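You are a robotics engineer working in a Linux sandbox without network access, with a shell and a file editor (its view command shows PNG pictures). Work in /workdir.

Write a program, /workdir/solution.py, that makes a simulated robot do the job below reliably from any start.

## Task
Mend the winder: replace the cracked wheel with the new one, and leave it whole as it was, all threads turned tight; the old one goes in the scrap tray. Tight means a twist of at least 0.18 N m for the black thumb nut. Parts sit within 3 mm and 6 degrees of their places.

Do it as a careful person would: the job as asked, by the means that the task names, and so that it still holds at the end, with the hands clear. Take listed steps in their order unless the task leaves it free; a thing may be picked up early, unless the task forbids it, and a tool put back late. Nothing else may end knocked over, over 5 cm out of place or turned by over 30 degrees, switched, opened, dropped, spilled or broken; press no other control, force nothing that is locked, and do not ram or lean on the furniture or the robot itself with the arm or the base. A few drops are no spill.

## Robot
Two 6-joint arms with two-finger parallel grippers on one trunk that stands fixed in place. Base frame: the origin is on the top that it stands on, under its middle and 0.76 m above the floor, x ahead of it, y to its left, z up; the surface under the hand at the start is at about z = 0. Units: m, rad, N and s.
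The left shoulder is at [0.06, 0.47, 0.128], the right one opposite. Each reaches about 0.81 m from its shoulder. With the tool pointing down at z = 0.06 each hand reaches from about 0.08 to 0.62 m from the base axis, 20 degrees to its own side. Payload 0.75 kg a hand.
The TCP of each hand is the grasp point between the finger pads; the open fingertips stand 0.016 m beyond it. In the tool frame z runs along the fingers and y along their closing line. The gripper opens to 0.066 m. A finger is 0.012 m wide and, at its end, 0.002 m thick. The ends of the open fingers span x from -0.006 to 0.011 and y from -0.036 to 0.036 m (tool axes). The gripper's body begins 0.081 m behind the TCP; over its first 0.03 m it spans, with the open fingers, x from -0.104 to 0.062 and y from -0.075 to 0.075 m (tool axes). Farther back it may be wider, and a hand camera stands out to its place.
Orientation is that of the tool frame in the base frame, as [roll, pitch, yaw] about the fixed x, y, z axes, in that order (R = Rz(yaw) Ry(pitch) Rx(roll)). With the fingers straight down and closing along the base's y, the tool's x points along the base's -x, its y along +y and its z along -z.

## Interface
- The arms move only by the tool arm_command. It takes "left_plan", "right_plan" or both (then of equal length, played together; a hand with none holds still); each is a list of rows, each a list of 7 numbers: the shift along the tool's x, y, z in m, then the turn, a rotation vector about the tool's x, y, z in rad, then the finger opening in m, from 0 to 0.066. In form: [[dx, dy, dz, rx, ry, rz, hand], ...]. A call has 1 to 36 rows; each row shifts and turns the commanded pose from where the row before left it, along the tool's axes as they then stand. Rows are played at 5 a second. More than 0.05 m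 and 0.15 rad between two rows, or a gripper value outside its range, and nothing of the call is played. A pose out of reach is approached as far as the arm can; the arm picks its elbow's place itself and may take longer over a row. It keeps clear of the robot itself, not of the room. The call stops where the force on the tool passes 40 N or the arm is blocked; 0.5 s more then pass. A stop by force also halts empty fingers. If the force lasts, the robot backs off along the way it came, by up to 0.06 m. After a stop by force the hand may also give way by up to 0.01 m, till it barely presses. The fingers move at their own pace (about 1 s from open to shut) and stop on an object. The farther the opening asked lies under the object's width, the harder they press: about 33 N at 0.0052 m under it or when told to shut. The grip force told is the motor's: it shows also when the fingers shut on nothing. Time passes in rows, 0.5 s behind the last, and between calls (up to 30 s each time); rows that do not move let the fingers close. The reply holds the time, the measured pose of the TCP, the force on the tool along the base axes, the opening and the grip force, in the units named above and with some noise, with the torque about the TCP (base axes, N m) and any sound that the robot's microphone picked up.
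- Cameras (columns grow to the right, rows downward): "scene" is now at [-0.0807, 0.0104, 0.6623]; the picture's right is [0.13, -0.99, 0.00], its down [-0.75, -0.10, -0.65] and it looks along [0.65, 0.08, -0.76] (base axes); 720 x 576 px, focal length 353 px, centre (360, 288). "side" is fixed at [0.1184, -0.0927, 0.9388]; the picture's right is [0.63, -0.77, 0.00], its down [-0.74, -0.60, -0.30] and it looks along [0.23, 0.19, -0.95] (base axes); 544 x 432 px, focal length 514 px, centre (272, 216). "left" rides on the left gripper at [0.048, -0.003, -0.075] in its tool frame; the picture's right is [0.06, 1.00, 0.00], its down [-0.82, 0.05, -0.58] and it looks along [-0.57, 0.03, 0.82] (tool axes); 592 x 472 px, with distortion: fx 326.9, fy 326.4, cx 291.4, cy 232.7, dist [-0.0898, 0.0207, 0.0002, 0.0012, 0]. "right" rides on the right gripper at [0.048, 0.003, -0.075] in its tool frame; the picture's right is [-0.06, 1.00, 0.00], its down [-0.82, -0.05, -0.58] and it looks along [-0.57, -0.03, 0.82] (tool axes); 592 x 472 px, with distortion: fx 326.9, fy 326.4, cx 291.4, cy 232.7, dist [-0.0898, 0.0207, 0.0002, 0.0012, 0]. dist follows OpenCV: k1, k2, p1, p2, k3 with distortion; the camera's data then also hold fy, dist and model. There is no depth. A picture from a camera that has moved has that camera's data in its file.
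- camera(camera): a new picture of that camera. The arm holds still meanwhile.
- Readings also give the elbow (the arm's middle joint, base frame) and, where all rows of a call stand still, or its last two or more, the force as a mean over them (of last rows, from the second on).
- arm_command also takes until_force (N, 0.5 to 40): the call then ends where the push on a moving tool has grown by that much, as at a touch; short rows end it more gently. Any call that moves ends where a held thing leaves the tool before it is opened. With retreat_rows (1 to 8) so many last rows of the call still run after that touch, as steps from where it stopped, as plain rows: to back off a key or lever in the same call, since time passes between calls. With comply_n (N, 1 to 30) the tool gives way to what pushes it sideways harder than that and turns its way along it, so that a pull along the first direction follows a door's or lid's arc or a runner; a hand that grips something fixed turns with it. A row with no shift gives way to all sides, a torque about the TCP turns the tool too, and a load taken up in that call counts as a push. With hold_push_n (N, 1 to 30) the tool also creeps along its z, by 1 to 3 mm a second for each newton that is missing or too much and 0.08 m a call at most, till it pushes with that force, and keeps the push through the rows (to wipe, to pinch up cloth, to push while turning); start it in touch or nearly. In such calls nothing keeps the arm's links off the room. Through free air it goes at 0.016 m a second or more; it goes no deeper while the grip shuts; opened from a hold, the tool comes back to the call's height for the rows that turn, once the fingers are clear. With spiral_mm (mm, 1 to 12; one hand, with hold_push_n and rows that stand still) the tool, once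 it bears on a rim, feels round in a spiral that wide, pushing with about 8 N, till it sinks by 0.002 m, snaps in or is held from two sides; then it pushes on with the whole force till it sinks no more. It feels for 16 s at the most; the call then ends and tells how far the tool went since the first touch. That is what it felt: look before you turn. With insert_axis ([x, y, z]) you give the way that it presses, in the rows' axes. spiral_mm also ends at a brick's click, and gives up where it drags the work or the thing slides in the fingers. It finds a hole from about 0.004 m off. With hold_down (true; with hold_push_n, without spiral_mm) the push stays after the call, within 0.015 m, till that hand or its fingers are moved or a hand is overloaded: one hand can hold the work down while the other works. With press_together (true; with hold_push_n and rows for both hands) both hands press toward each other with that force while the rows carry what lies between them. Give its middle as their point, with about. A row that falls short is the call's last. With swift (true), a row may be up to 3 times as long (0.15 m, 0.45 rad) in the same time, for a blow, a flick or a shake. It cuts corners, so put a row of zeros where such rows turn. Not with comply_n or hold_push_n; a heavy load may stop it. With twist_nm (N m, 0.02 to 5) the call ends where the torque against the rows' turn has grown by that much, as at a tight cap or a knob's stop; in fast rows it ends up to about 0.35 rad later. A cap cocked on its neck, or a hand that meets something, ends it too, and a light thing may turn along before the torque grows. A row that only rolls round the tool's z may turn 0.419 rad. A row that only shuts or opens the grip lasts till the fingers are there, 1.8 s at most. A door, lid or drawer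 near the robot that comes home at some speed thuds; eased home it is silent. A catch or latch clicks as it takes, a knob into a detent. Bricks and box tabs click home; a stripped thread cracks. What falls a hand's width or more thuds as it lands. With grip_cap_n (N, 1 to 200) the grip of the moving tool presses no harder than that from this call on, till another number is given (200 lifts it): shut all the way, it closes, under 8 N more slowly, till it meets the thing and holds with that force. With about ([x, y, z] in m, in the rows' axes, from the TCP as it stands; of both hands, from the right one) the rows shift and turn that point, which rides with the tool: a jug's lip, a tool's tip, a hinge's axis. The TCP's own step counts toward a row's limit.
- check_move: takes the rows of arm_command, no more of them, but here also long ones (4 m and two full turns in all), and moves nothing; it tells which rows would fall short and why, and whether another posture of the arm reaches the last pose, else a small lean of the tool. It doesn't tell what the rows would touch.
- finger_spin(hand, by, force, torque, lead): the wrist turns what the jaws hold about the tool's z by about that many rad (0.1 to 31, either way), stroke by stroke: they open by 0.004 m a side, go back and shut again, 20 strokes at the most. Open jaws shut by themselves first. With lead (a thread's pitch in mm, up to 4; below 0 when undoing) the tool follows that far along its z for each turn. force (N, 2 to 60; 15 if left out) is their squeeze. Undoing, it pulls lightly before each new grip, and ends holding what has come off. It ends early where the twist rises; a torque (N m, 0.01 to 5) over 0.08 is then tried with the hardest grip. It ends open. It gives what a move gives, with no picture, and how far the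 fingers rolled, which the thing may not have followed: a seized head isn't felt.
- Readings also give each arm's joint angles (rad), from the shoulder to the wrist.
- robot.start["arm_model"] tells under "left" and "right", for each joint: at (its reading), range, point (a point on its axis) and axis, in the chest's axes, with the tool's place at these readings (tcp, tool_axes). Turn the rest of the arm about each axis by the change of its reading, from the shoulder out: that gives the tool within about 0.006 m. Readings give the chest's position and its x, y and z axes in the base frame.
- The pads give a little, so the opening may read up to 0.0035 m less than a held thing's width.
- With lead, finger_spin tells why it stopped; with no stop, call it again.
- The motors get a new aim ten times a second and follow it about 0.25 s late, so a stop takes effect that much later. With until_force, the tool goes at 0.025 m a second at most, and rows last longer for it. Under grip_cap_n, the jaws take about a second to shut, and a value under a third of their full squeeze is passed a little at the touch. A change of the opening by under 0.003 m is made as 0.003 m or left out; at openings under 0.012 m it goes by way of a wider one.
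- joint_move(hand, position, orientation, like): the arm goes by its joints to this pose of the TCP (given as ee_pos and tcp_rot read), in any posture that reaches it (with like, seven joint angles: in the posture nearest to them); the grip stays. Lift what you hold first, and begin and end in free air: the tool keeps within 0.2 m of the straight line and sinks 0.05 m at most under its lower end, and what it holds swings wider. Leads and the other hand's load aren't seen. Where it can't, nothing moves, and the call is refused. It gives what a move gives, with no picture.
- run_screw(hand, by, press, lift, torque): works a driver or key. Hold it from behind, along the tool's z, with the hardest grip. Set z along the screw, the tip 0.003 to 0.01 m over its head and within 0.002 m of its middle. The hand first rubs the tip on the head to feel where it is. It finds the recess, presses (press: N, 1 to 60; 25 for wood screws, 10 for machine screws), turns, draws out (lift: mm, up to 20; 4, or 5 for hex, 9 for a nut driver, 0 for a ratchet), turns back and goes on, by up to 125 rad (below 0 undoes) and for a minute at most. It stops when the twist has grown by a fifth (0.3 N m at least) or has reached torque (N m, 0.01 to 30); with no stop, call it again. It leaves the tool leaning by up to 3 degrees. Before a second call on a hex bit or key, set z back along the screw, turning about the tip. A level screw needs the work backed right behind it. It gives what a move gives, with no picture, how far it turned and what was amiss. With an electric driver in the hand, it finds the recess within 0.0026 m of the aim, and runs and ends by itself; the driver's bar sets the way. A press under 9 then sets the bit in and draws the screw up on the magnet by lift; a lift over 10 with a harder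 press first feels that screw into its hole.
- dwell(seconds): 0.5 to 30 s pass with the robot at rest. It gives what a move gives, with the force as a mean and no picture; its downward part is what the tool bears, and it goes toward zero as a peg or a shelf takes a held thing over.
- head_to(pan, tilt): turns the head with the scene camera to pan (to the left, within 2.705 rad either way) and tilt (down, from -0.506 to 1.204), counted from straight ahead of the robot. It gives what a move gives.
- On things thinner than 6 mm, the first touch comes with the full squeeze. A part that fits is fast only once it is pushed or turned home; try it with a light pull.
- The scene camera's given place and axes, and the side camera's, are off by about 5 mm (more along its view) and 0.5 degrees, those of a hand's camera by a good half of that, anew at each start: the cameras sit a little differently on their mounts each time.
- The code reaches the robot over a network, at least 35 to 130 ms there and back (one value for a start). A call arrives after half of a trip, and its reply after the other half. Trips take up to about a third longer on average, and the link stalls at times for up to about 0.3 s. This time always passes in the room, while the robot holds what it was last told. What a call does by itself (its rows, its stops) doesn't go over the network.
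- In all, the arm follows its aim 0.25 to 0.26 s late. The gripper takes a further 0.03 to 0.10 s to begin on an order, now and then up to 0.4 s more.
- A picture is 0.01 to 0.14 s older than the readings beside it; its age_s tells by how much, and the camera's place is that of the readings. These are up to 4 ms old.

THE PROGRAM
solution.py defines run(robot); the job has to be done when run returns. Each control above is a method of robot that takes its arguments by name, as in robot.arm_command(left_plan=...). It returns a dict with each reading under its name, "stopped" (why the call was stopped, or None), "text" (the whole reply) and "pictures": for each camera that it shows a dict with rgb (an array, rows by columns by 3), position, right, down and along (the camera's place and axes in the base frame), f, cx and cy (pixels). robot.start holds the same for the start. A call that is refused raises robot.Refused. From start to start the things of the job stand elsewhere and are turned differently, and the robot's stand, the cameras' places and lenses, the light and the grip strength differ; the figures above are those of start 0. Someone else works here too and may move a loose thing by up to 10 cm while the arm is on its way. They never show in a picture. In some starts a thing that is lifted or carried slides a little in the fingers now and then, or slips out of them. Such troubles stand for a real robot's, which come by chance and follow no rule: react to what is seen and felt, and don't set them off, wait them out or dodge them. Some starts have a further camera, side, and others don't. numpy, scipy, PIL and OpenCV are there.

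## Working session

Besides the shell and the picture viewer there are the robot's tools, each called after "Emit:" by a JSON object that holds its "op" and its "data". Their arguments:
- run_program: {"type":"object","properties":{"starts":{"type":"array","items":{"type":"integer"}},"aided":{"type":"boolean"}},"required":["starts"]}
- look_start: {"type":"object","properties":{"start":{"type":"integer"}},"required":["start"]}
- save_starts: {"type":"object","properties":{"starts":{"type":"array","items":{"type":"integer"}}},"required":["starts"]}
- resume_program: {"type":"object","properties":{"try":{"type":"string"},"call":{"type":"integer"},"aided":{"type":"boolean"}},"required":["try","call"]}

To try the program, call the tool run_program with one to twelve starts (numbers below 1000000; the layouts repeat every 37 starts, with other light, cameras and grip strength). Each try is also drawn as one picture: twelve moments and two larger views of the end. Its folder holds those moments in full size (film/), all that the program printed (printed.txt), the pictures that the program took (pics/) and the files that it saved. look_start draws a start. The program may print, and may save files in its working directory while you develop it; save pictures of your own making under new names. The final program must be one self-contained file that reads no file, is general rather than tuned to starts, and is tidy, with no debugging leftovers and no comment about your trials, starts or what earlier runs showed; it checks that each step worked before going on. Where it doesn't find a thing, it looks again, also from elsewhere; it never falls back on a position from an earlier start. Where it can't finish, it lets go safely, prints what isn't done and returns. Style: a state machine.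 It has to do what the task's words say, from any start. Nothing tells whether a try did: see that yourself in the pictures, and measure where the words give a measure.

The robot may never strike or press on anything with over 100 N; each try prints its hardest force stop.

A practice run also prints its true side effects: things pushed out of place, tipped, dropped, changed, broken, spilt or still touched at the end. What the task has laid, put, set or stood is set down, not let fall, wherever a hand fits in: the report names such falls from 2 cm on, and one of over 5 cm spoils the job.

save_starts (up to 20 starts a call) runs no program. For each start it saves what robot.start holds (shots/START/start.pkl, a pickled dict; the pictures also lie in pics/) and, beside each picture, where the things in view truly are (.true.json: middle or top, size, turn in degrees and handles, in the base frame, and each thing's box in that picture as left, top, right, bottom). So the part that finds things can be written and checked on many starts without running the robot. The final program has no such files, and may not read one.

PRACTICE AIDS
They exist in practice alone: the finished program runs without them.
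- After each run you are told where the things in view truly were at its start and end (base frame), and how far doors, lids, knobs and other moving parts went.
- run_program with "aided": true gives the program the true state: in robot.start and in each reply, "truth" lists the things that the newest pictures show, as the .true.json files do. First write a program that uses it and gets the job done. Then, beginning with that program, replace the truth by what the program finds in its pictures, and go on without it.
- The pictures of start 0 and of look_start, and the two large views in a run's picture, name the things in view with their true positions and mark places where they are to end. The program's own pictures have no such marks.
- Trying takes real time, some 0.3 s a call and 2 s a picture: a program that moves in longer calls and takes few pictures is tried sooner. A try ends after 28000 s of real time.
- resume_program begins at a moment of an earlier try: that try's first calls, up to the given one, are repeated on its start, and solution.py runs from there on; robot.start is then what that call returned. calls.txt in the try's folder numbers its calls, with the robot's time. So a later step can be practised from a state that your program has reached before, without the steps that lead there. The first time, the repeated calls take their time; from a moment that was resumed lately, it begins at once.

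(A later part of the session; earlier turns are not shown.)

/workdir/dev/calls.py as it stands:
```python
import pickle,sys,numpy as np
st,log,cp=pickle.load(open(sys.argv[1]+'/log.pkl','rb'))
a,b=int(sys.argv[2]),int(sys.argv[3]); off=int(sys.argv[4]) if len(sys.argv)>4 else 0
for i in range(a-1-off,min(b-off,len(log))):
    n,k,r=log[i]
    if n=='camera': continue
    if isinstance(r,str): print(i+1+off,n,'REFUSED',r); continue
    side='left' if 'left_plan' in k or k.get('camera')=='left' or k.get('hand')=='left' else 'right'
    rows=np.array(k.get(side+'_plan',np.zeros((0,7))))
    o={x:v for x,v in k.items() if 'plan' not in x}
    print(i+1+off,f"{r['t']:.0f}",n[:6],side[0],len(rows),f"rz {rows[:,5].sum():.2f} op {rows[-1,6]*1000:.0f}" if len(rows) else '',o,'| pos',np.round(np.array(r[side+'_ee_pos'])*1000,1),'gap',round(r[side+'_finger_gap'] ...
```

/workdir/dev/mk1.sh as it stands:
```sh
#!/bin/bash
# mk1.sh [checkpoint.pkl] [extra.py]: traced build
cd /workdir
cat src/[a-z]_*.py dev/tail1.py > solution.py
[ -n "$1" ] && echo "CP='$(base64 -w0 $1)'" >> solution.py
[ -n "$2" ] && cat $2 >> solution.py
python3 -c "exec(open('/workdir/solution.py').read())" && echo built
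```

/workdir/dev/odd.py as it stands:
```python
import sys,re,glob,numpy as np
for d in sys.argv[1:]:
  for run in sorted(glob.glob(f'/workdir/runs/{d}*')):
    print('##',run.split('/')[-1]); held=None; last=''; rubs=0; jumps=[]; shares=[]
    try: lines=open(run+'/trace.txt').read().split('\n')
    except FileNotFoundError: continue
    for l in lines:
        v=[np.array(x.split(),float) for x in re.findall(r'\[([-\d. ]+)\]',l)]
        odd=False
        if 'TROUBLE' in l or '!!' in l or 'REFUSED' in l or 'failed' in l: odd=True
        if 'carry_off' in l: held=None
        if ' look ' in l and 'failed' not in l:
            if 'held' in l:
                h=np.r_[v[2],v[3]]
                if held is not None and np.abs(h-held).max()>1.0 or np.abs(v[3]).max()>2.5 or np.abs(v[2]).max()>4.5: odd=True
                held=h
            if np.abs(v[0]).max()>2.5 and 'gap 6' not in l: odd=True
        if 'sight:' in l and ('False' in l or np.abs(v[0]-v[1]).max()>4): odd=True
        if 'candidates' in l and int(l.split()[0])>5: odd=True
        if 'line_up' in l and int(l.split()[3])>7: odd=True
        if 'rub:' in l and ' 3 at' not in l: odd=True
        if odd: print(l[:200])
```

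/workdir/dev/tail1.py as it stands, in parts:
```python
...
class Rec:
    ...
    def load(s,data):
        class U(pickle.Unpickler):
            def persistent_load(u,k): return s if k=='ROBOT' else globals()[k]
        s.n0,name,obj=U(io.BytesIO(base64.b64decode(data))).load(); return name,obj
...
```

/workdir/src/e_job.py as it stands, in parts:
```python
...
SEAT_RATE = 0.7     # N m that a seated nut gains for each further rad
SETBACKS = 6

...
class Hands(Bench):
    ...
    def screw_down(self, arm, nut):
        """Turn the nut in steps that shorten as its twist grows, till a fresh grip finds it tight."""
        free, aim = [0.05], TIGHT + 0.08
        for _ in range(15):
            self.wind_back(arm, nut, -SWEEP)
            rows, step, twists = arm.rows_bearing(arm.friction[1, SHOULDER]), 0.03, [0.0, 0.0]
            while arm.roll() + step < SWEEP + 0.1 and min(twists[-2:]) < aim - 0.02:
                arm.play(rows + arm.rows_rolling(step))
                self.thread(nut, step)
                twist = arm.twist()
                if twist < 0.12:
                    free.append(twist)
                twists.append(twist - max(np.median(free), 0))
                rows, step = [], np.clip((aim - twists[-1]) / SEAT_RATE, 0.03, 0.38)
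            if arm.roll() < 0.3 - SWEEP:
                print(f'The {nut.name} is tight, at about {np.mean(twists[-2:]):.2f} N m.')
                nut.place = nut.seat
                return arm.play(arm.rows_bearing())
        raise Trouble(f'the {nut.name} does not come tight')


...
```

```bash
cd /workdir; sed -i 's/rows, step, twists = arm.rows_bearing(arm.friction\[1, SHOULDER\]), 0.03, \[0.0, 0.0\]/rows, step, twists = arm.rows_bearing(arm.friction[1, SHOULDER]), 0.06, [0.0, 0.0]/' src/e_job.py; sed -i "s/^SETBACKS = 6/SETBACKS = 2/" src/e_job.py; sed -i "s/        if odd: print(l\[:200\])/        if odd and 'joints allow' not in l: print(l[:200])/" dev/odd.py; dev/mk1.sh
```

```text
built
```

Emit:
{"op": "run_program", "data": {"starts": [1,3,13,7,8,9,10,12]}}

```text
start 1: the program ran to its end; ended at 917 s after 619 calls; force stops 0; side effects: none; picture: runs/018_start1/film.png
truly, at the start (base frame, m): crank wheel middle [0.315, 0.061, 0.047], turned -90.0 degrees; winder spindle middle [0.315, -0.033, 0.046], turned -90.0 degrees; teal bobbin middle [0.315, -0.033, 0.056], turned -90.0 degrees; teal cotton reel middle [0.315, -0.088, 0.046], turned -90.0 degrees; new wheel middle [0.295, -0.185, 0.022], turned -90.0 degrees; steel bridge middle [0.315, 0.0, 0.056], turned -90.0 degrees; black thumb nut middle [0.274, 0.0, 0.067], turned -90.0 degrees; black thumb nut middle [0.356, 0.0, 0.067], turned -90.0 degrees; cracked wheel middle [0.315, 0.0, 0.039], turned -90.0 degrees; scrap tray top [0.32, 0.195, 0.013], turned -90.0 degrees; scrap tray middle [0.32, 0.195, 0.02], turned -90.0 degrees; bobbin winder middle [0.315, 0.0, 0.042], turned -90.0 degrees; beige work board middle [0.34, 0.0, 0.012], turned -90.0 degrees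; leaflet middle [0.598, -0.068, 0.133], turned -91.0 degrees; crumpled tissue middle [0.618, 0.271, 0.008], its own corners [[0.61, 0.295, 0.0], [0.6, 0.259, 0.0], [0.626, 0.251, 0.0], [0.641, 0.287, 0.0]], 56% lying open; bottle cap middle [0.659, 0.355, 0.185], turned -78.0 degrees
truly, at the end (base frame, m): crank wheel middle [0.316, 0.06, 0.047], turned -90.0 degrees; winder spindle middle [0.316, -0.033, 0.046], turned -90.0 degrees; teal bobbin middle [0.316, -0.033, 0.056], turned -90.0 degrees; teal cotton reel middle [0.315, -0.089, 0.046], turned -90.0 degrees; new wheel middle [0.316, -0.001, 0.039], turned 45.0 degrees; steel bridge middle [0.316, 0.0, 0.056], turned -90.0 degrees; black thumb nut middle [0.275, 0.0, 0.067], turned 49.0 degrees; black thumb nut middle [0.357, -0.001, 0.067], turned 156.0 degrees; cracked wheel middle [0.314, 0.195, 0.026], turned 0.0 degrees; scrap tray top [0.32, 0.195, 0.013], turned -90.0 degrees; wrist strap middle [0.276, -0.43, 0.002]; charging cable plug middle [0.325, -0.448, 0.003], turned -54.0 degrees; scrap tray middle [0.32, 0.195, 0.02], turned -90.0 degrees; power bank middle [0.361, -0.515, 0.012], turned -101.0 degrees; handwritten list middle [0.394, 0.477, 0.0], its own corners [[0.267, 0.491, 0.0], [0.338, 0.362, 0.0], [0.522, 0.462, 0.0], [0.451, 0.592, 0.0]], 100% lying open; charging cable middle [0.465, -0.509, 0.014]
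truly, parts that move: blue door tag turns from -35 (shut) to 35 (open) degrees: -0 at the start, -0 to -0 on the way, -0 at the end
The far nut is tight, at about 0.29 N m.
The near nut is tight, at about 0.36 N m.
The winder is mended and the cracked wheel lies in the scrap tray.

start 3: the program ran to its end; ended at 881 s after 591 calls; force stops 0; side effects: none; picture: runs/018_start3/film.png
truly, at the start (base frame, m): crank wheel middle [0.315, 0.061, 0.047], turned -90.0 degrees; winder spindle middle [0.315, -0.033, 0.046], turned -90.0 degrees; teal bobbin middle [0.315, -0.033, 0.056], turned -90.0 degrees; teal cotton reel middle [0.315, -0.088, 0.046], turned -90.0 degrees; new wheel middle [0.295, -0.185, 0.022], turned -90.0 degrees; steel bridge middle [0.315, 0.0, 0.056], turned -90.0 degrees; black thumb nut middle [0.274, 0.0, 0.067], turned -90.0 degrees; black thumb nut middle [0.356, 0.0, 0.067], turned -90.0 degrees; cracked wheel middle [0.315, 0.0, 0.039], turned -90.0 degrees; scrap tray top [0.32, 0.195, 0.013], turned -90.0 degrees; scrap tray middle [0.32, 0.195, 0.02], turned -90.0 degrees; bobbin winder middle [0.315, 0.0, 0.042], turned -90.0 degrees; beige work board middle [0.34, 0.0, 0.012], turned -90.0 degrees; sewing thread middle [0.263, -0.217, 0.0]; leaflet middle [0.624, -0.054, 0.133], turned -99.0 degrees; crumpled tissue middle [0.618, 0.271, 0.008], its own corners [[0.61, 0.295, 0.0], [0.6, 0.259, 0.0], [0.626, 0.251, 0.0], [0.641, 0.287, 0.0]], 56% lying open
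truly, at the end (base frame, m): crank wheel middle [0.316, 0.06, 0.047], turned -90.0 degrees; winder spindle middle [0.316, -0.034, 0.046], turned -90.0 degrees; teal bobbin middle [0.316, -0.034, 0.056], turned -90.0 degrees; teal cotton reel middle [0.316, -0.089, 0.046], turned -90.0 degrees; new wheel middle [0.316, -0.001, 0.039], turned 67.0 degrees; steel bridge middle [0.315, -0.002, 0.056], turned -90.0 degrees; black thumb nut middle [0.275, -0.001, 0.067], turned 34.0 degrees; black thumb nut middle [0.357, -0.001, 0.067], turned 167.0 degrees; cracked wheel middle [0.312, 0.196, 0.026], turned 0.0 degrees; scrap tray top [0.32, 0.195, 0.013], turned -90.0 degrees; wrist strap middle [0.276, -0.43, 0.002]; charging cable plug middle [0.325, -0.448, 0.003], turned -54.0 degrees; sewing thread middle [0.263, -0.217, 0.0]; scrap tray middle [0.32, 0.195, 0.02], turned -90.0 degrees; power bank middle [0.361, -0.515, 0.012], turned -101.0 degrees; handwritten list middle [0.394, 0.477, 0.0], its own corners [[0.267, 0.491, 0.0], [0.338, 0.362, 0.0], [0.522, 0.462, 0.0], [0.451, 0.592, 0.0]], 100% lying open
The far nut is tight, at about 0.29 N m.
The near nut is tight, at about 0.32 N m.
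The winder is mended and the cracked wheel lies in the scrap tray.

start 13: the program ran to its end; ended at 1104 s after 687 calls; force stops 0; side effects: none; picture: runs/018_start13/film.png
truly, at the start (base frame, m): crank wheel middle [0.315, 0.161, 0.047], turned -90.0 degrees; winder spindle middle [0.315, 0.067, 0.046], turned -90.0 degrees; teal bobbin middle [0.315, 0.067, 0.056], turned -90.0 degrees; teal cotton reel middle [0.315, 0.012, 0.046], turned -90.0 degrees; new wheel middle [0.295, -0.085, 0.022], turned -90.0 degrees; steel bridge middle [0.315, 0.1, 0.056], turned -90.0 degrees; black thumb nut middle [0.274, 0.1, 0.067], turned -90.0 degrees; black thumb nut middle [0.356, 0.1, 0.067], turned -90.0 degrees; cracked wheel middle [0.315, 0.1, 0.039], turned -90.0 degrees; scrap tray top [0.32, 0.295, 0.013], turned -90.0 degrees; bobbin winder middle [0.315, 0.1, 0.042], turned -90.0 degrees; beige work board middle [0.34, 0.1, 0.012], turned -90.0 degrees; sewing thread middle [0.263, -0.117, 0.0]; scrap tray middle [0.32, 0.295, 0.02], turned -90.0 degrees; leaflet middle [0.612, 0.031, 0.133], turned -89.0 degrees; wrist strap middle [0.276, -0.33, 0.002]
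truly, at the end (base frame, m): crank wheel middle [0.316, 0.16, 0.047], turned -90.0 degrees; winder spindle middle [0.316, 0.066, 0.046], turned -90.0 degrees; teal bobbin middle [0.316, 0.066, 0.056], turned -90.0 degrees; teal cotton reel middle [0.315, 0.011, 0.046], turned -90.0 degrees; new wheel middle [0.316, 0.099, 0.039], turned -68.0 degrees; steel bridge middle [0.316, 0.099, 0.056], turned -91.0 degrees; black thumb nut middle [0.275, 0.099, 0.067], turned 63.0 degrees; black thumb nut middle [0.357, 0.099, 0.067], turned -102.0 degrees; cracked wheel middle [0.315, 0.295, 0.026], turned 0.0 degrees; scrap tray top [0.32, 0.295, 0.013], turned -90.0 degrees; wrist strap middle [0.276, -0.33, 0.002]; scrap tray middle [0.32, 0.295, 0.02], turned -90.0 degrees; charging cable plug middle [0.325, -0.348, 0.003], turned -54.0 degrees; power bank middle [0.361, -0.415, 0.012], turned -101.0 degrees; charging cable middle [0.465, -0.409, 0.014]; sewing thread middle [0.263, -0.117, 0.0]
Setback in undo_nuts: the far nut does not come off.
The far nut is tight, at about 0.34 N m.
The near nut is tight, at about 0.37 N m.
The winder is mended and the cracked wheel lies in the scrap tray.

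start 7: the program ran to its end; ended at 1050 s after 661 calls; force stops 0; side effects: none; picture: runs/018_start7/film.png
truly, at the start (base frame, m): crank wheel middle [0.315, 0.061, 0.047], turned -90.0 degrees; winder spindle middle [0.315, -0.033, 0.046], turned -90.0 degrees; teal bobbin middle [0.315, -0.033, 0.056], turned -90.0 degrees; teal cotton reel middle [0.315, -0.088, 0.046], turned -90.0 degrees; new wheel middle [0.295, -0.185, 0.022], turned -90.0 degrees; steel bridge middle [0.315, 0.0, 0.056], turned -90.0 degrees; black thumb nut middle [0.274, 0.0, 0.067], turned -90.0 degrees; black thumb nut middle [0.356, 0.0, 0.067], turned -90.0 degrees; cracked wheel middle [0.315, 0.0, 0.039], turned -90.0 degrees; scrap tray top [0.32, 0.195, 0.013], turned -90.0 degrees; bobbin winder middle [0.315, 0.0, 0.042], turned -90.0 degrees; scrap tray middle [0.32, 0.195, 0.02], turned -90.0 degrees; beige work board middle [0.34, 0.0, 0.012], turned -90.0 degrees; wrist strap middle [0.276, -0.43, 0.002]; leaflet middle [0.647, -0.094, 0.133], turned -81.0 degrees; charging cable plug middle [0.325, -0.448, 0.003], turned -54.0 degrees
truly, at the end (base frame, m): crank wheel middle [0.315, 0.063, 0.047], turned -90.0 degrees; winder spindle middle [0.315, -0.031, 0.046], turned -90.0 degrees; teal bobbin middle [0.315, -0.031, 0.056], turned -90.0 degrees; teal cotton reel middle [0.315, -0.086, 0.046], turned -90.0 degrees; new wheel middle [0.315, 0.002, 0.039], turned 67.0 degrees; steel bridge middle [0.314, 0.001, 0.056], turned -90.0 degrees; black thumb nut middle [0.274, 0.002, 0.067], turned 71.0 degrees; black thumb nut middle [0.356, 0.002, 0.067], turned -180.0 degrees; cracked wheel middle [0.311, 0.2, 0.026], turned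 1.0 degrees; scrap tray top [0.32, 0.195, 0.013], turned -90.0 degrees; wrist strap middle [0.276, -0.43, 0.002]; charging cable plug middle [0.325, -0.448, 0.003], turned -54.0 degrees; scrap tray middle [0.32, 0.195, 0.02], turned -90.0 degrees; handwritten list middle [0.394, 0.477, 0.0], its own corners [[0.267, 0.491, 0.0], [0.338, 0.362, 0.0], [0.522, 0.462, 0.0], [0.451, 0.592, 0.0]], 100% lying open; power bank middle [0.361, -0.515, 0.012], turned -101.0 degrees; charging cable middle [0.465, -0.509, 0.014]
truly, parts that move: blue door tag turns from -35 (shut) to 35 (open) degrees: -0 at the start, -0 to -0 on the way, -0 at the end
The far nut is tight, at about 0.38 N m.
The near nut is tight, at about 0.26 N m.
The winder is mended and the cracked wheel lies in the scrap tray.

start 8: the program ran to its end; ended at 500 s after 242 calls; force stops 0; side effects: none; picture: runs/018_start8/film.png
truly, at the start (base frame, m): crank wheel middle [0.315, 0.061, 0.047], turned -90.0 degrees; winder spindle middle [0.315, -0.033, 0.046], turned -90.0 degrees; teal bobbin middle [0.315, -0.033, 0.056], turned -90.0 degrees; teal cotton reel middle [0.315, -0.088, 0.046], turned -90.0 degrees; new wheel middle [0.295, -0.185, 0.022], turned -90.0 degrees; steel bridge middle [0.315, 0.0, 0.056], turned -90.0 degrees; black thumb nut middle [0.274, 0.0, 0.067], turned -90.0 degrees; black thumb nut middle [0.356, 0.0, 0.067], turned -90.0 degrees; cracked wheel middle [0.315, 0.0, 0.039], turned -90.0 degrees; scrap tray top [0.32, 0.195, 0.013], turned -90.0 degrees; bobbin winder middle [0.315, 0.0, 0.042], turned -90.0 degrees; beige work board middle [0.34, 0.0, 0.012], turned -90.0 degrees; scrap tray middle [0.32, 0.195, 0.02], turned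 -90.0 degrees; leaflet middle [0.643, -0.057, 0.133], turned -76.0 degrees; wrist strap middle [0.276, -0.43, 0.002]; charging cable plug middle [0.325, -0.448, 0.003], turned -54.0 degrees
truly, at the end (base frame, m): crank wheel middle [0.314, 0.061, 0.047], turned -89.0 degrees; winder spindle middle [0.314, -0.032, 0.046], turned -90.0 degrees; teal bobbin middle [0.314, -0.032, 0.056], turned -90.0 degrees; teal cotton reel middle [0.314, -0.087, 0.046], turned -90.0 degrees; new wheel middle [0.315, 0.001, 0.039], turned 68.0 degrees; steel bridge middle [0.276, 0.031, 0.036], turned 82.0 degrees; black thumb nut middle [0.233, 0.129, 0.016], turned -21.0 degrees; black thumb nut middle [0.393, 0.126, 0.016], turned -66.0 degrees; cracked wheel middle [0.313, 0.197, 0.026], turned 0.0 degrees; scrap tray top [0.32, 0.195, 0.013], turned -90.0 degrees; bobbin winder middle [0.314, 0.001, 0.042], turned -90.0 degrees; beige work board middle [0.34, 0.0, 0.012], turned -90.0 degrees; scrap tray middle [0.32, 0.195, 0.02], turned -90.0 degrees; wrist strap middle [0.276, -0.43, 0.002]; charging cable plug middle [0.325, -0.448, 0.003], turned -54.0 degrees; power bank middle [0.361, -0.515, 0.012], turned -101.0 degrees
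truly, parts that move: blue door tag turns from -35 (shut) to 35 (open) degrees: -0 at the start, -0 to -0 on the way, -0 at the end
Setback in fit_bridge: the right arm was stopped: stopped in row 9 (right hand): the held thing left the tool; the commanded pose is now the measured one.
Setback in fit_bridge: the bridge is not where it was.
Setback in fit_bridge: the bridge is not where it was.
Giving up.

start 9: the program ran to its end; ended at 884 s after 595 calls; force stops 0; side effects: none; picture: runs/018_start9/film.png
truly, at the start (base frame, m): crank wheel middle [0.315, 0.061, 0.047], turned -90.0 degrees; winder spindle middle [0.315, -0.033, 0.046], turned -90.0 degrees; teal bobbin middle [0.315, -0.033, 0.056], turned -90.0 degrees; teal cotton reel middle [0.315, -0.088, 0.046], turned -90.0 degrees; new wheel middle [0.295, -0.185, 0.022], turned -90.0 degrees; steel bridge middle [0.315, 0.0, 0.056], turned -90.0 degrees; black thumb nut middle [0.274, 0.0, 0.067], turned -90.0 degrees; black thumb nut middle [0.356, 0.0, 0.067], turned -90.0 degrees; cracked wheel middle [0.315, 0.0, 0.039], turned -90.0 degrees; scrap tray top [0.32, 0.195, 0.013], turned -90.0 degrees; scrap tray middle [0.32, 0.195, 0.02], turned -90.0 degrees; bobbin winder middle [0.315, 0.0, 0.042], turned -90.0 degrees; beige work board middle [0.34, 0.0, 0.012], turned -90.0 degrees; wrist strap middle [0.276, -0.43, 0.002]; charging cable plug middle [0.325, -0.448, 0.003], turned -54.0 degrees; crumpled tissue middle [0.618, 0.271, 0.008], its own corners [[0.61, 0.295, 0.0], [0.6, 0.259, 0.0], [0.626, 0.251, 0.0], [0.641, 0.287, 0.0]], 56% lying open
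truly, at the end (base frame, m): crank wheel middle [0.315, 0.062, 0.047], turned -90.0 degrees; winder spindle middle [0.316, -0.032, 0.046], turned -90.0 degrees; teal bobbin middle [0.316, -0.032, 0.056], turned -90.0 degrees; teal cotton reel middle [0.316, -0.087, 0.046], turned -90.0 degrees; new wheel middle [0.315, 0.001, 0.039], turned 68.0 degrees; steel bridge middle [0.315, 0.001, 0.056], turned -90.0 degrees; black thumb nut middle [0.274, 0.001, 0.067], turned -13.0 degrees; black thumb nut middle [0.356, 0.001, 0.067], turned -149.0 degrees; cracked wheel middle [0.312, 0.199, 0.026], turned 0.0 degrees; scrap tray top [0.32, 0.195, 0.013], turned -90.0 degrees; wrist strap middle [0.276, -0.43, 0.002]; charging cable plug middle [0.325, -0.448, 0.003], turned -54.0 degrees; scrap tray middle [0.32, 0.195, 0.02], turned -90.0 degrees; power bank middle [0.361, -0.515, 0.012], turned -101.0 degrees; handwritten list middle [0.394, 0.477, 0.0], its own corners [[0.267, 0.491, 0.0], [0.338, 0.362, 0.0], [0.522, 0.462, 0.0], [0.451, 0.592, 0.0]], 100% lying open; charging cable middle [0.465, -0.509, 0.014]
truly, parts that move: blue door tag turns from -35 (shut) to 35 (open) degrees: -0 at the start, -0 to -0 on the way, -0 at the end
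The far nut is tight, at about 0.30 N m.
The near nut is tight, at about 0.29 N m.
The winder is mended and the cracked wheel lies in the scrap tray.

start 10: the program ran to its end; ended at 982 s after 645 calls; force stops 0; side effects: none; picture: runs/018_start10/film.png
truly, at the start (base frame, m): crank wheel middle [0.315, 0.061, 0.047], turned -90.0 degrees; winder spindle middle [0.315, -0.033, 0.046], turned -90.0 degrees; teal bobbin middle [0.315, -0.033, 0.056], turned -90.0 degrees; teal cotton reel middle [0.315, -0.088, 0.046], turned -90.0 degrees; new wheel middle [0.295, -0.185, 0.022], turned -90.0 degrees; steel bridge middle [0.315, 0.0, 0.056], turned -90.0 degrees; black thumb nut middle [0.274, 0.0, 0.067], turned -90.0 degrees; black thumb nut middle [0.356, 0.0, 0.067], turned -90.0 degrees; cracked wheel middle [0.315, 0.0, 0.039], turned -90.0 degrees; scrap tray top [0.32, 0.195, 0.013], turned -90.0 degrees; scrap tray middle [0.32, 0.195, 0.02], turned -90.0 degrees; bobbin winder middle [0.315, 0.0, 0.042], turned -90.0 degrees; beige work board middle [0.34, 0.0, 0.012], turned -90.0 degrees; leaflet middle [0.633, -0.105, 0.133], turned -94.0 degrees; wrist strap middle [0.276, -0.43, 0.002]; crumpled tissue middle [0.618, 0.271, 0.008], its own corners [[0.61, 0.295, 0.0], [0.6, 0.259, 0.0], [0.626, 0.251, 0.0], [0.641, 0.287, 0.0]], 56% lying open
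truly, at the end (base frame, m): crank wheel middle [0.316, 0.06, 0.047], turned -90.0 degrees; winder spindle middle [0.316, -0.034, 0.046], turned -90.0 degrees; teal bobbin middle [0.316, -0.034, 0.056], turned -90.0 degrees; teal cotton reel middle [0.316, -0.089, 0.046], turned -90.0 degrees; new wheel middle [0.316, -0.001, 0.039], turned 67.0 degrees; steel bridge middle [0.316, -0.001, 0.056], turned -90.0 degrees; black thumb nut middle [0.275, -0.001, 0.067], turned 75.0 degrees; black thumb nut middle [0.357, -0.001, 0.067], turned -154.0 degrees; cracked wheel middle [0.313, 0.195, 0.026], turned 1.0 degrees; scrap tray top [0.32, 0.194, 0.013], turned -90.0 degrees; wrist strap middle [0.276, -0.43, 0.002]; charging cable plug middle [0.325, -0.448, 0.003], turned -54.0 degrees; scrap tray middle [0.32, 0.194, 0.02], turned -90.0 degrees; power bank middle [0.361, -0.515, 0.012], turned -101.0 degrees; handwritten list middle [0.394, 0.477, 0.0], its own corners [[0.267, 0.491, 0.0], [0.338, 0.362, 0.0], [0.522, 0.462, 0.0], [0.451, 0.592, 0.0]], 100% lying open; charging cable middle [0.465, -0.509, 0.014]
truly, parts that move: blue door tag turns from -35 (shut) to 35 (open) degrees: -0 at the start, -0 to -0 on the way, -0 at the end
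The far nut is tight, at about 0.29 N m.
The near nut is tight, at about 0.31 N m.
The winder is mended and the cracked wheel lies in the scrap tray.

start 12: the program ran to its end; ended at 903 s after 600 calls; force stops 0; side effects: none; picture: runs/018_start12/film.png
truly, at the start (base frame, m): crank wheel middle [0.265, 0.061, 0.047], turned -90.0 degrees; winder spindle middle [0.265, -0.033, 0.046], turned -90.0 degrees; teal bobbin middle [0.265, -0.033, 0.056], turned -90.0 degrees; teal cotton reel middle [0.265, -0.088, 0.046], turned -90.0 degrees; new wheel middle [0.245, -0.185, 0.022], turned -90.0 degrees; steel bridge middle [0.265, 0.0, 0.056], turned -90.0 degrees; black thumb nut middle [0.224, 0.0, 0.067], turned -90.0 degrees; black thumb nut middle [0.306, 0.0, 0.067], turned -90.0 degrees; cracked wheel middle [0.265, 0.0, 0.039], turned -90.0 degrees; scrap tray top [0.27, 0.195, 0.013], turned -90.0 degrees; scrap tray middle [0.27, 0.195, 0.02], turned -90.0 degrees; bobbin winder middle [0.265, 0.0, 0.042], turned -90.0 degrees; beige work board middle [0.29, 0.0, 0.012], turned -90.0 degrees; leaflet middle [0.604, -0.065, 0.133], turned -81.0 degrees; crumpled tissue middle [0.568, 0.271, 0.008], its own corners [[0.56, 0.295, 0.0], [0.55, 0.259, 0.0], [0.576, 0.251, 0.0], [0.591, 0.287, 0.0]], 56% lying open; wrist strap middle [0.226, -0.43, 0.002]
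truly, at the end (base frame, m): crank wheel middle [0.266, 0.061, 0.047], turned -90.0 degrees; winder spindle middle [0.266, -0.033, 0.046], turned -90.0 degrees; teal bobbin middle [0.266, -0.033, 0.056], turned -90.0 degrees; teal cotton reel middle [0.266, -0.088, 0.046], turned -90.0 degrees; new wheel middle [0.266, 0.0, 0.039], turned 67.0 degrees; steel bridge middle [0.265, 0.001, 0.056], turned -90.0 degrees; black thumb nut middle [0.225, 0.0, 0.067], turned 76.0 degrees; black thumb nut middle [0.307, 0.0, 0.067], turned 176.0 degrees; cracked wheel middle [0.261, 0.2, 0.026], turned 0.0 degrees; scrap tray top [0.27, 0.195, 0.013], turned -90.0 degrees; wrist strap middle [0.226, -0.43, 0.002]; charging cable plug middle [0.275, -0.448, 0.003], turned -54.0 degrees; scrap tray middle [0.27, 0.195, 0.02], turned -90.0 degrees; handwritten list middle [0.344, 0.477, 0.0], its own corners [[0.217, 0.491, 0.0], [0.288, 0.362, 0.0], [0.472, 0.462, 0.0], [0.401, 0.592, 0.0]], 100% lying open; power bank middle [0.311, -0.515, 0.012], turned -101.0 degrees; charging cable middle [0.415, -0.509, 0.014]
truly, parts that move: blue door tag turns from -35 (shut) to 35 (open) degrees: -0 at the start, -0 to -0 on the way, -0 at the end
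The far nut is tight, at about 0.33 N m.
The near nut is tight, at about 0.39 N m.
The winder is mended and the cracked wheel lies in the scrap tray.
```

```bash
cd /workdir; python3 dev/odd.py 018 | cut -c1-170 | head -60; sed -n '/===== fit_bridge/,$p' runs/018_start8/trace.txt | cut -c1-190 | head -32; ls runs/018_start8/pics | tail -12 | tr '\n' ' '
```

```text
## 018_start1
  24    51   line_up: 11 calls miss [-0.2 -0.7] h 16.0
  98   207  line_up: 9 calls miss [-0.3 -0. ] h -2.2
 191   388  sight: new wheel True 0.97/154 [ -26.7 -184.6    8.1]/-1.57 from [ -18. -184.    9.]/-1.57
 215   431  look 0.90/142 jump [-0.6 -3.4 -0.1] tip [-88.8  22.2  88.7] yaw -1.57 tilt 0.5 gap 27.7
## 018_start10
 161   346  look 0.75/201 0.77/204 0.68/71 0.67/70 0.48/53 0.67/70 0.36/39 jump [-0.5  1.1 -0.2] tip [-88.4  26.6  21.8] yaw -1.57 tilt 0.6 gap 19.0 held [ 0.4 -0.1  0.2]
 220   448  look 0.80/103 jump [ 2.1  3.3 -0.6] tip [-85.8  35.4  82.2] yaw 1.57 tilt 0.8 gap 27.5
 231   466   look 0.58/159 0.58/159 0.93/341 jump [-0.9 -0.   0.3] tip [-3.9  0.5 89.6] yaw 3.14 tilt 0.5 gap 19.0 held [ 0.1  0.  -0.8] [-0.   0.4  0.1]
 271   538  line_up: 13 calls miss [-1.5  0.8] h 7.8
## 018_start12
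 564   858  line_up: 8 calls miss [-0.5  0.9] h 4.4
## 018_start13
  97   225  TROUBLE in unscrew the far nut does not come off
 339   691  line_up: 11 calls miss [1.1 0.7] h -0.8
 466   831  line_up: 9 calls miss [ 0.5 -0.4] h -1.0
 526   921  line_up: 11 calls miss [-1.4  0.6] h 1.4
 558   966  line_up: 13 calls miss [0.4 0.4] h -1.1
## 018_start3
  21    46   line_up: 8 calls miss [0.5 1. ] h 12.8
 177   363  sight: new wheel True 0.97/143 [ -15.9 -184.4    8.9]/-1.57 from [ -20. -184.    9.]/-1.57
## 018_start7
  68   153  look 0.97/62 0.97/62 0.00/0 jump [0. 0. 0.] tip [ 85.3 122.6  32.2] yaw 0.78 tilt 1.7 gap 24.5 held [-1.8  0.2  6.5] [-0.6 -1.5 -0. ]
 171   367 sight: scrap tray True 1.00/127 [  7.7 193.9   7.5]/-0.01 from [  2. 194.   9.]/-0.00
 235   491  rub: 5 at [-0.8 -0.9 54.3]
 237   497  rub: 7 at [-0.7 -1.  53.8]
 460   798  line_up: 13 calls miss [-1.  -0.4] h 14.6
 484   841  line_up: 8 calls miss [ 0.7 -0.4] h -2.9
## 018_start8
  61   138  look 1.00/56 1.00/56 0.00/0 jump [0. 0. 0.] tip [ 82.1 122.2  29.4] yaw 0.79 tilt 0.8 gap 24.7 held [-3.7  0.1  4.6] [-0.2 -0.6 -0. ]
 185   380   look 0.94/135 0.94/136 0.77/160 jump [-0.5 -0.5  0.1] tip [  1.2   1.1 101.4] yaw 1.18 tilt 1.1 gap 16.7 held [ 0.4 -0.1  5.2] [ 0.7 -0.7  0. ]
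 187   382   look 0.92/132 0.92/132 0.72/156 jump [-0.4 -0.3 -0. ] tip [ 0.9  1.4 86.8] yaw 1.18 tilt 1.1 gap 16.7 held [ 0.3 -0.   5.5] [ 0.6 -0.6 -0. ]
 208   417   !! arm_command stopped in row 9 (right hand): the held thing left the tool; the commanded pose is now the measured one ['stopped in row 9 (right hand): the h
 208   417   TROUBLE in slip_on the right arm was stopped: stopped in row 9 (right hand): the held thing left the tool; the commanded pose is now the measured one
 212   425 candidates: bridge ['[-28.  32.   9.]/2.97', '[392. 260.   9.]/-2.18', '[400. 202.   9.]/2.53', '[-390.  400.    9.]/1.57']
 220   450  sight: bridge False 0.40/21 [-28.  32.   9.]/2.97 from [-28.  32.   9.]/2.97
 220   450  candidates: bridge ['[-42.  28.   9.]/2.79', '[ -6. -24.   9.]/1.57', '[ 14. -82.   9.]/2.27', '[-164.   12.    9.]/1.48']
 222   452  sight: bridge False 0.45/29 [-42.2  25.8   9.1]/2.78 from [-42.2  25.8   9.1]/2.78
 222   452  candidates: bridge ['[-40.2  31.8   9. ]/2.88', '[ -2.2 -20.2   9. ]/1.48', '[-182.2   35.8    9. ]/2.97']
 227   458  sight: bridge False 0.40/31 [-39.5  32.3   9. ]/2.89 from [-39.5  32.3   9. ]/2.89
 227   458  candidates: bridge ['[-41.5  28.3   9. ]/2.88', '[ -1.5 -61.7   9. ]/-2.79', '[16.5 22.3  9. ]/-2.18', '[-173.5   12.3    9. ]/1.48']
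 227   458  sight: bridge False 0.44/34 [-39.5  32.3   9. ]/2.89 from [-41.5  28.3   9. ]/2.88
 227   458  sight: bridge False 0.00/0 [-39.5  32.3   9. ]/2.89 from [ -1.5 -61.7   9. ]/-2.79
 227   458  sight: bridge False 0.00/0 [-39.5  32.3   9. ]/2.89 from [16.5 22.3  9. ]/-2.18
 227   458  sight: bridge False 0.16/13 [-39.5  32.3   9. ]/2.89 from [-173.5   12.3    9. ]/1.48
 227   458  TROUBLE in approach the bridge is not where it was
 232   473 candidates: bridge ['[-34.  34.   9.]/2.97', '[392. 260.   9.]/-2.18', '[400. 202.   9.]/2.53', '[-390.  400.    9.]/1.57']
 240   498  sight: bridge False 0.39/22 [-34.  34.   9.]/2.97 from [-34.  34.   9.]/2.97
 240   498  candidates: bridge ['[-42.  28.   9.]/2.88', '[ 10. -74.   9.]/2.27', '[ -6. -18.   9.]/1.57', '[-168.    6.    9.]/1.48']
 242   500  sight: bridge False 0.42/28 [-43.5  26.7   9.2]/2.81 from [-43.5  26.7   9.2]/2.81
 242   500  candidates: bridge ['[-41.5  30.7   9. ]/2.88', '[ -1.5 -19.3   9. ]/1.48', '[-175.5   18.7    9. ]/1.48']
 242   500  sight: bridge False 0.39/26 [-43.5  26.7   9.2]/2.81 from [-41.5  30.7   9. ]/2.88
 242   500  sight: bridge False 0.00/0 [-43.5  26.7   9.2]/2.81 from [ -1.5 -19.3   9. ]/1.48
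 242   500  sight: bridge False 0.08/6 [-43.5  26.7   9.2]/2.81 from [-175.5   18.7    9. ]/1.48
 242   500  TROUBLE in approach the bridge is not where it was
## 018_start9
  27    56   line_up: 12 calls miss [-0.3  1.2] h 18.5
 195   396 ===== fit_bridge
 195   396 approach right bridge
 198   400  look 0.82/100 jump [ 1.9  1.8 -0.2] tip [-87.8  37.4  84.2] yaw 1.57 tilt 0.6 gap 27.7
 198   400  sight: bridge True 0.82/164 [-88.   32.6   8.4]/1.57 from [-89.5  32.3   8.3]/1.57
 201   404  look 0.74/39 jump [-0.2 -0.5 -0.2] tip [-88.3  32.8  27.9] yaw 1.57 tilt 0.1 gap 27.7
 201   404  sight: bridge True 0.80/224 [-87.5  33.    7.7]/1.57 from [-88.   32.6   8.4]/1.57
 202   406  line_up: 1 calls miss [-0.1  0.3] h 16.4
 203   406  look 0.68/38 jump [-0.  -0.  -0.1] tip [-86.3  37.9  25.6] yaw 1.57 tilt 1.5 gap 27.7
 203   406  sight: bridge True 0.72/189 [-87.4  31.9   8.4]/1.57 from [-87.5  33.    7.7]/1.57
 204   408  sink: to 9.9 at [-86.4  34.7   9.7]
 205   409 close: tip [-86.7  35.   10.1] yaw 1.57 tilt 0.2 gap 19.4 roll -0.26 M -0.01
 205   409 carry_off right bridge
 207   414  look 0.78/201 0.77/199 0.88/113 jump [ 0.5 -0.1 -0.3] tip [-85.6  35.8  86.9] yaw 1.57 tilt 0.4 gap 19.4 held [ 0.5 -0.   0.1] [-0.1 -0.3  0.2]
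 207   414 slide_home bridge
 207   414  slip_on bridge
 208   417   !! arm_command stopped in row 9 (right hand): the held thing left the tool; the commanded pose is now the measured one ['stopped in row 9 (right hand): the held thing left the t
 208   417   TROUBLE in slip_on the right arm was stopped: stopped in row 9 (right hand): the held thing left the tool; the commanded pose is now the measured one
 208   417 ===== recover
 209   418 ===== survey
 209   418 rest right
 210   424 rest left
 212   425 overview: 0.93/175 [306.1   0.3   2.8]/-0.01
 212   425 candidates: bridge ['[-28.  32.   9.]/2.97', '[392. 260.   9.]/-2.18', '[400. 202.   9.]/2.53', '[-390.  400.    9.]/1.57']
 212   425 ===== fit_bridge
 212   425 calibrate left
 214   434  look 0.74/62 0.73/260 0.73/260 0.73/259 0.39/138 jump [-4.4 -1.6  1.1] tip [-17.1  16.1 149.2] yaw 0.01 tilt 0.7 gap 65.7
 216   439  look 0.95/80 0.81/262 0.81/262 0.81/262 0.81/262 jump [-0.5  0.1  0.4] tip [ -6.6  10.2 119.2] yaw -1.49 tilt 0.7 gap 65.7
 218   443  look 0.76/64 0.73/302 0.73/302 0.73/302 0.73/302 jump [-0.1 -0.1 -0.5] tip [ -0.4  -1.  107.3] yaw 0.00 tilt 0.1 gap 65.7
 218   443 approach left bridge
 220   450  look 0.78/220 jump [-0.5 -0.1 -0. ] tip [-31.4  32.3  83.2] yaw 2.96 tilt 0.7 gap 27.7
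 220   450  sight: bridge False 0.40/21 [-28.  32.   9.]/2.97 from [-28.  32.   9.]/2.97
 220   450  candidates: bridge ['[-42.  28.   9.]/2.79', '[ -6. -24.   9.]/1.57', '[ 14. -82.   9.]/2.27', '[-164.   12.    9.]/1.48']
272_scene.json 272_scene.png 274_left.json 274_left.png 276_left.json 276_left.png 278_left.json 278_left.png 280_left.json 280_left.png 283_left.json 283_left.png 
```

View /workdir/runs/018_start8/film.png

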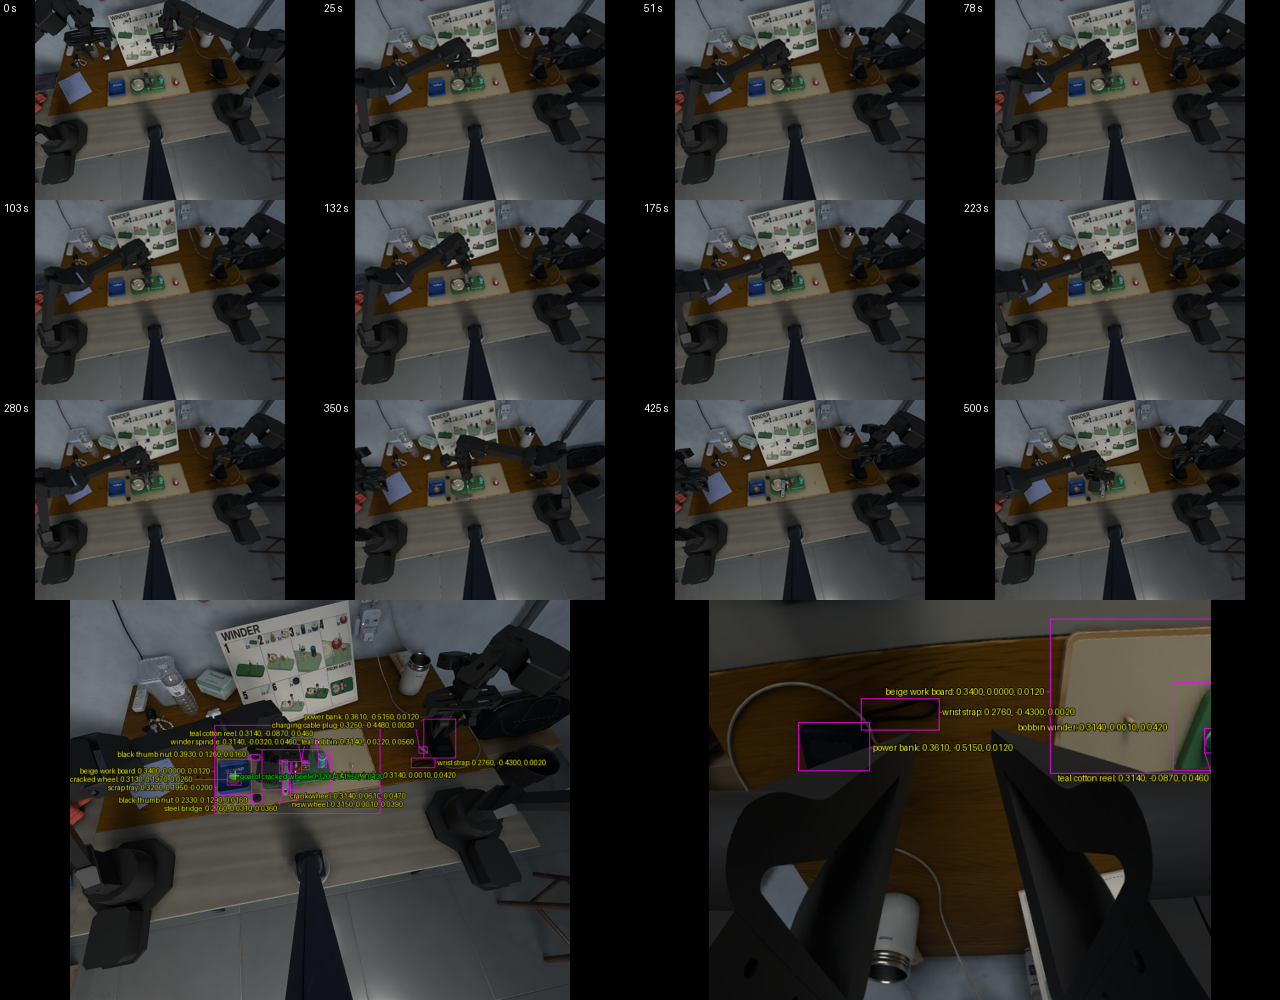

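```bash
cd /workdir; ls runs/018_start8/pics/*.png | tail -22 | xargs -n1 basename | tr '\n' ' '; python3 dev/calls.py runs/018_start8 205 209 | cut -c1-250; python3 - <<'E'
import pickle
st,log,cp=pickle.load(open('/workdir/runs/018_start8/log.pkl','rb'))
print(log[207][2]['text'][:900])
import cv2,numpy as np
ims=[cv2.imdecode(list(log[i-1][2]['pictures'].values())[0]['rgb'],1)[:,:,::-1] for i in (214,216,220,222)]
ims=[np.clip(255*(im/np.percentile(im,99.5))**.7,0,255).astype(np.uint8) for im in ims]
cv2.imwrite('/workdir/dev/a.png',np.vstack([np.hstack(ims[:2]),np.hstack(ims[2:])]))
E
```

```text
215_right.png 220_right.png 222_right.png 224_right.png 233_right.png 236_right.png 239_right.png 241_right.png 246_right.png 251_scene.png 253_left.png 255_left.png 257_left.png 260_left.png 262_left.png 267_left.png 272_scene.png 274_left.png 276_left.png 278_left.png 280_left.png 283_left.png 205 409 arm_co r 3 rz 0.00 op 0 {} | pos [222.8  41.2  25.6] gap 19.4 F 33.1 M 0.0 roll -0.262 
206 414 arm_co r 19 rz 0.01 op 0 {} | pos [223.7  41.5 102.6] gap 19.4 F 33.0 M -0.01 roll -0.265 
208 417 arm_co r 17 rz -1.57 op 0 {} | pos [277.7  19.1 101.5] gap 0.0 F 26.0 M 0.0 roll -1.342 stopped in row 9 (right hand): the held thing left the tool; the commanded pose is now the measured one
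209 418 arm_co r 4 rz 0.00 op 0 {} | pos [278.2  20.  101.6] gap 0.0 F 26.0 M 0.01 roll -1.342 
t: 416.8
left_ee_pos: [0.2185, 0.3591, 0.2246]
left_tcp_rot: [-3.115, -0.005, 3.111]
left_contact_force: [0.2, -0.2, -0.6]
left_ft_torque: [0.0, 0.06, 0.01]
left_finger_gap: 0.0277
left_finger_force: 0.0
left_joint angles: [0.585, -0.559, 0.0, 2.094, 0.026, 1.597, 0.553]
left_elbow: [-0.03, 0.53, 0.4138]
right_ee_pos: [0.2777, 0.0191, 0.1015]
right_tcp_rot: [-3.108, -0.047, -0.625]
right_contact_force: [1.4, 3.6, 1.3]
right_ft_torque: [-0.02, 0.11, 0.0]
right_finger_gap: 0.0
right_finger_force: 26.0
right_joint angles: [1.173, 0.667, 0.0, 0.991, -0.056, 1.463, -1.342]
right_elbow: [0.15, -0.2562, 0.3269]
right joints allow a turn about the tool's z of: [4.363, -1.571]
chest position: [-0.0002, -0.0001, 0.1279]
chest axes: [[1.0, 0.0, 0.0], [0.0, 1.0, 0.0], [0.0, 0.0, 1.0]]
head pan, tilt: [-0.176, 1.14]
stopped in row 9 (right hand): the held thing left the tool; the commanded pose is no
```

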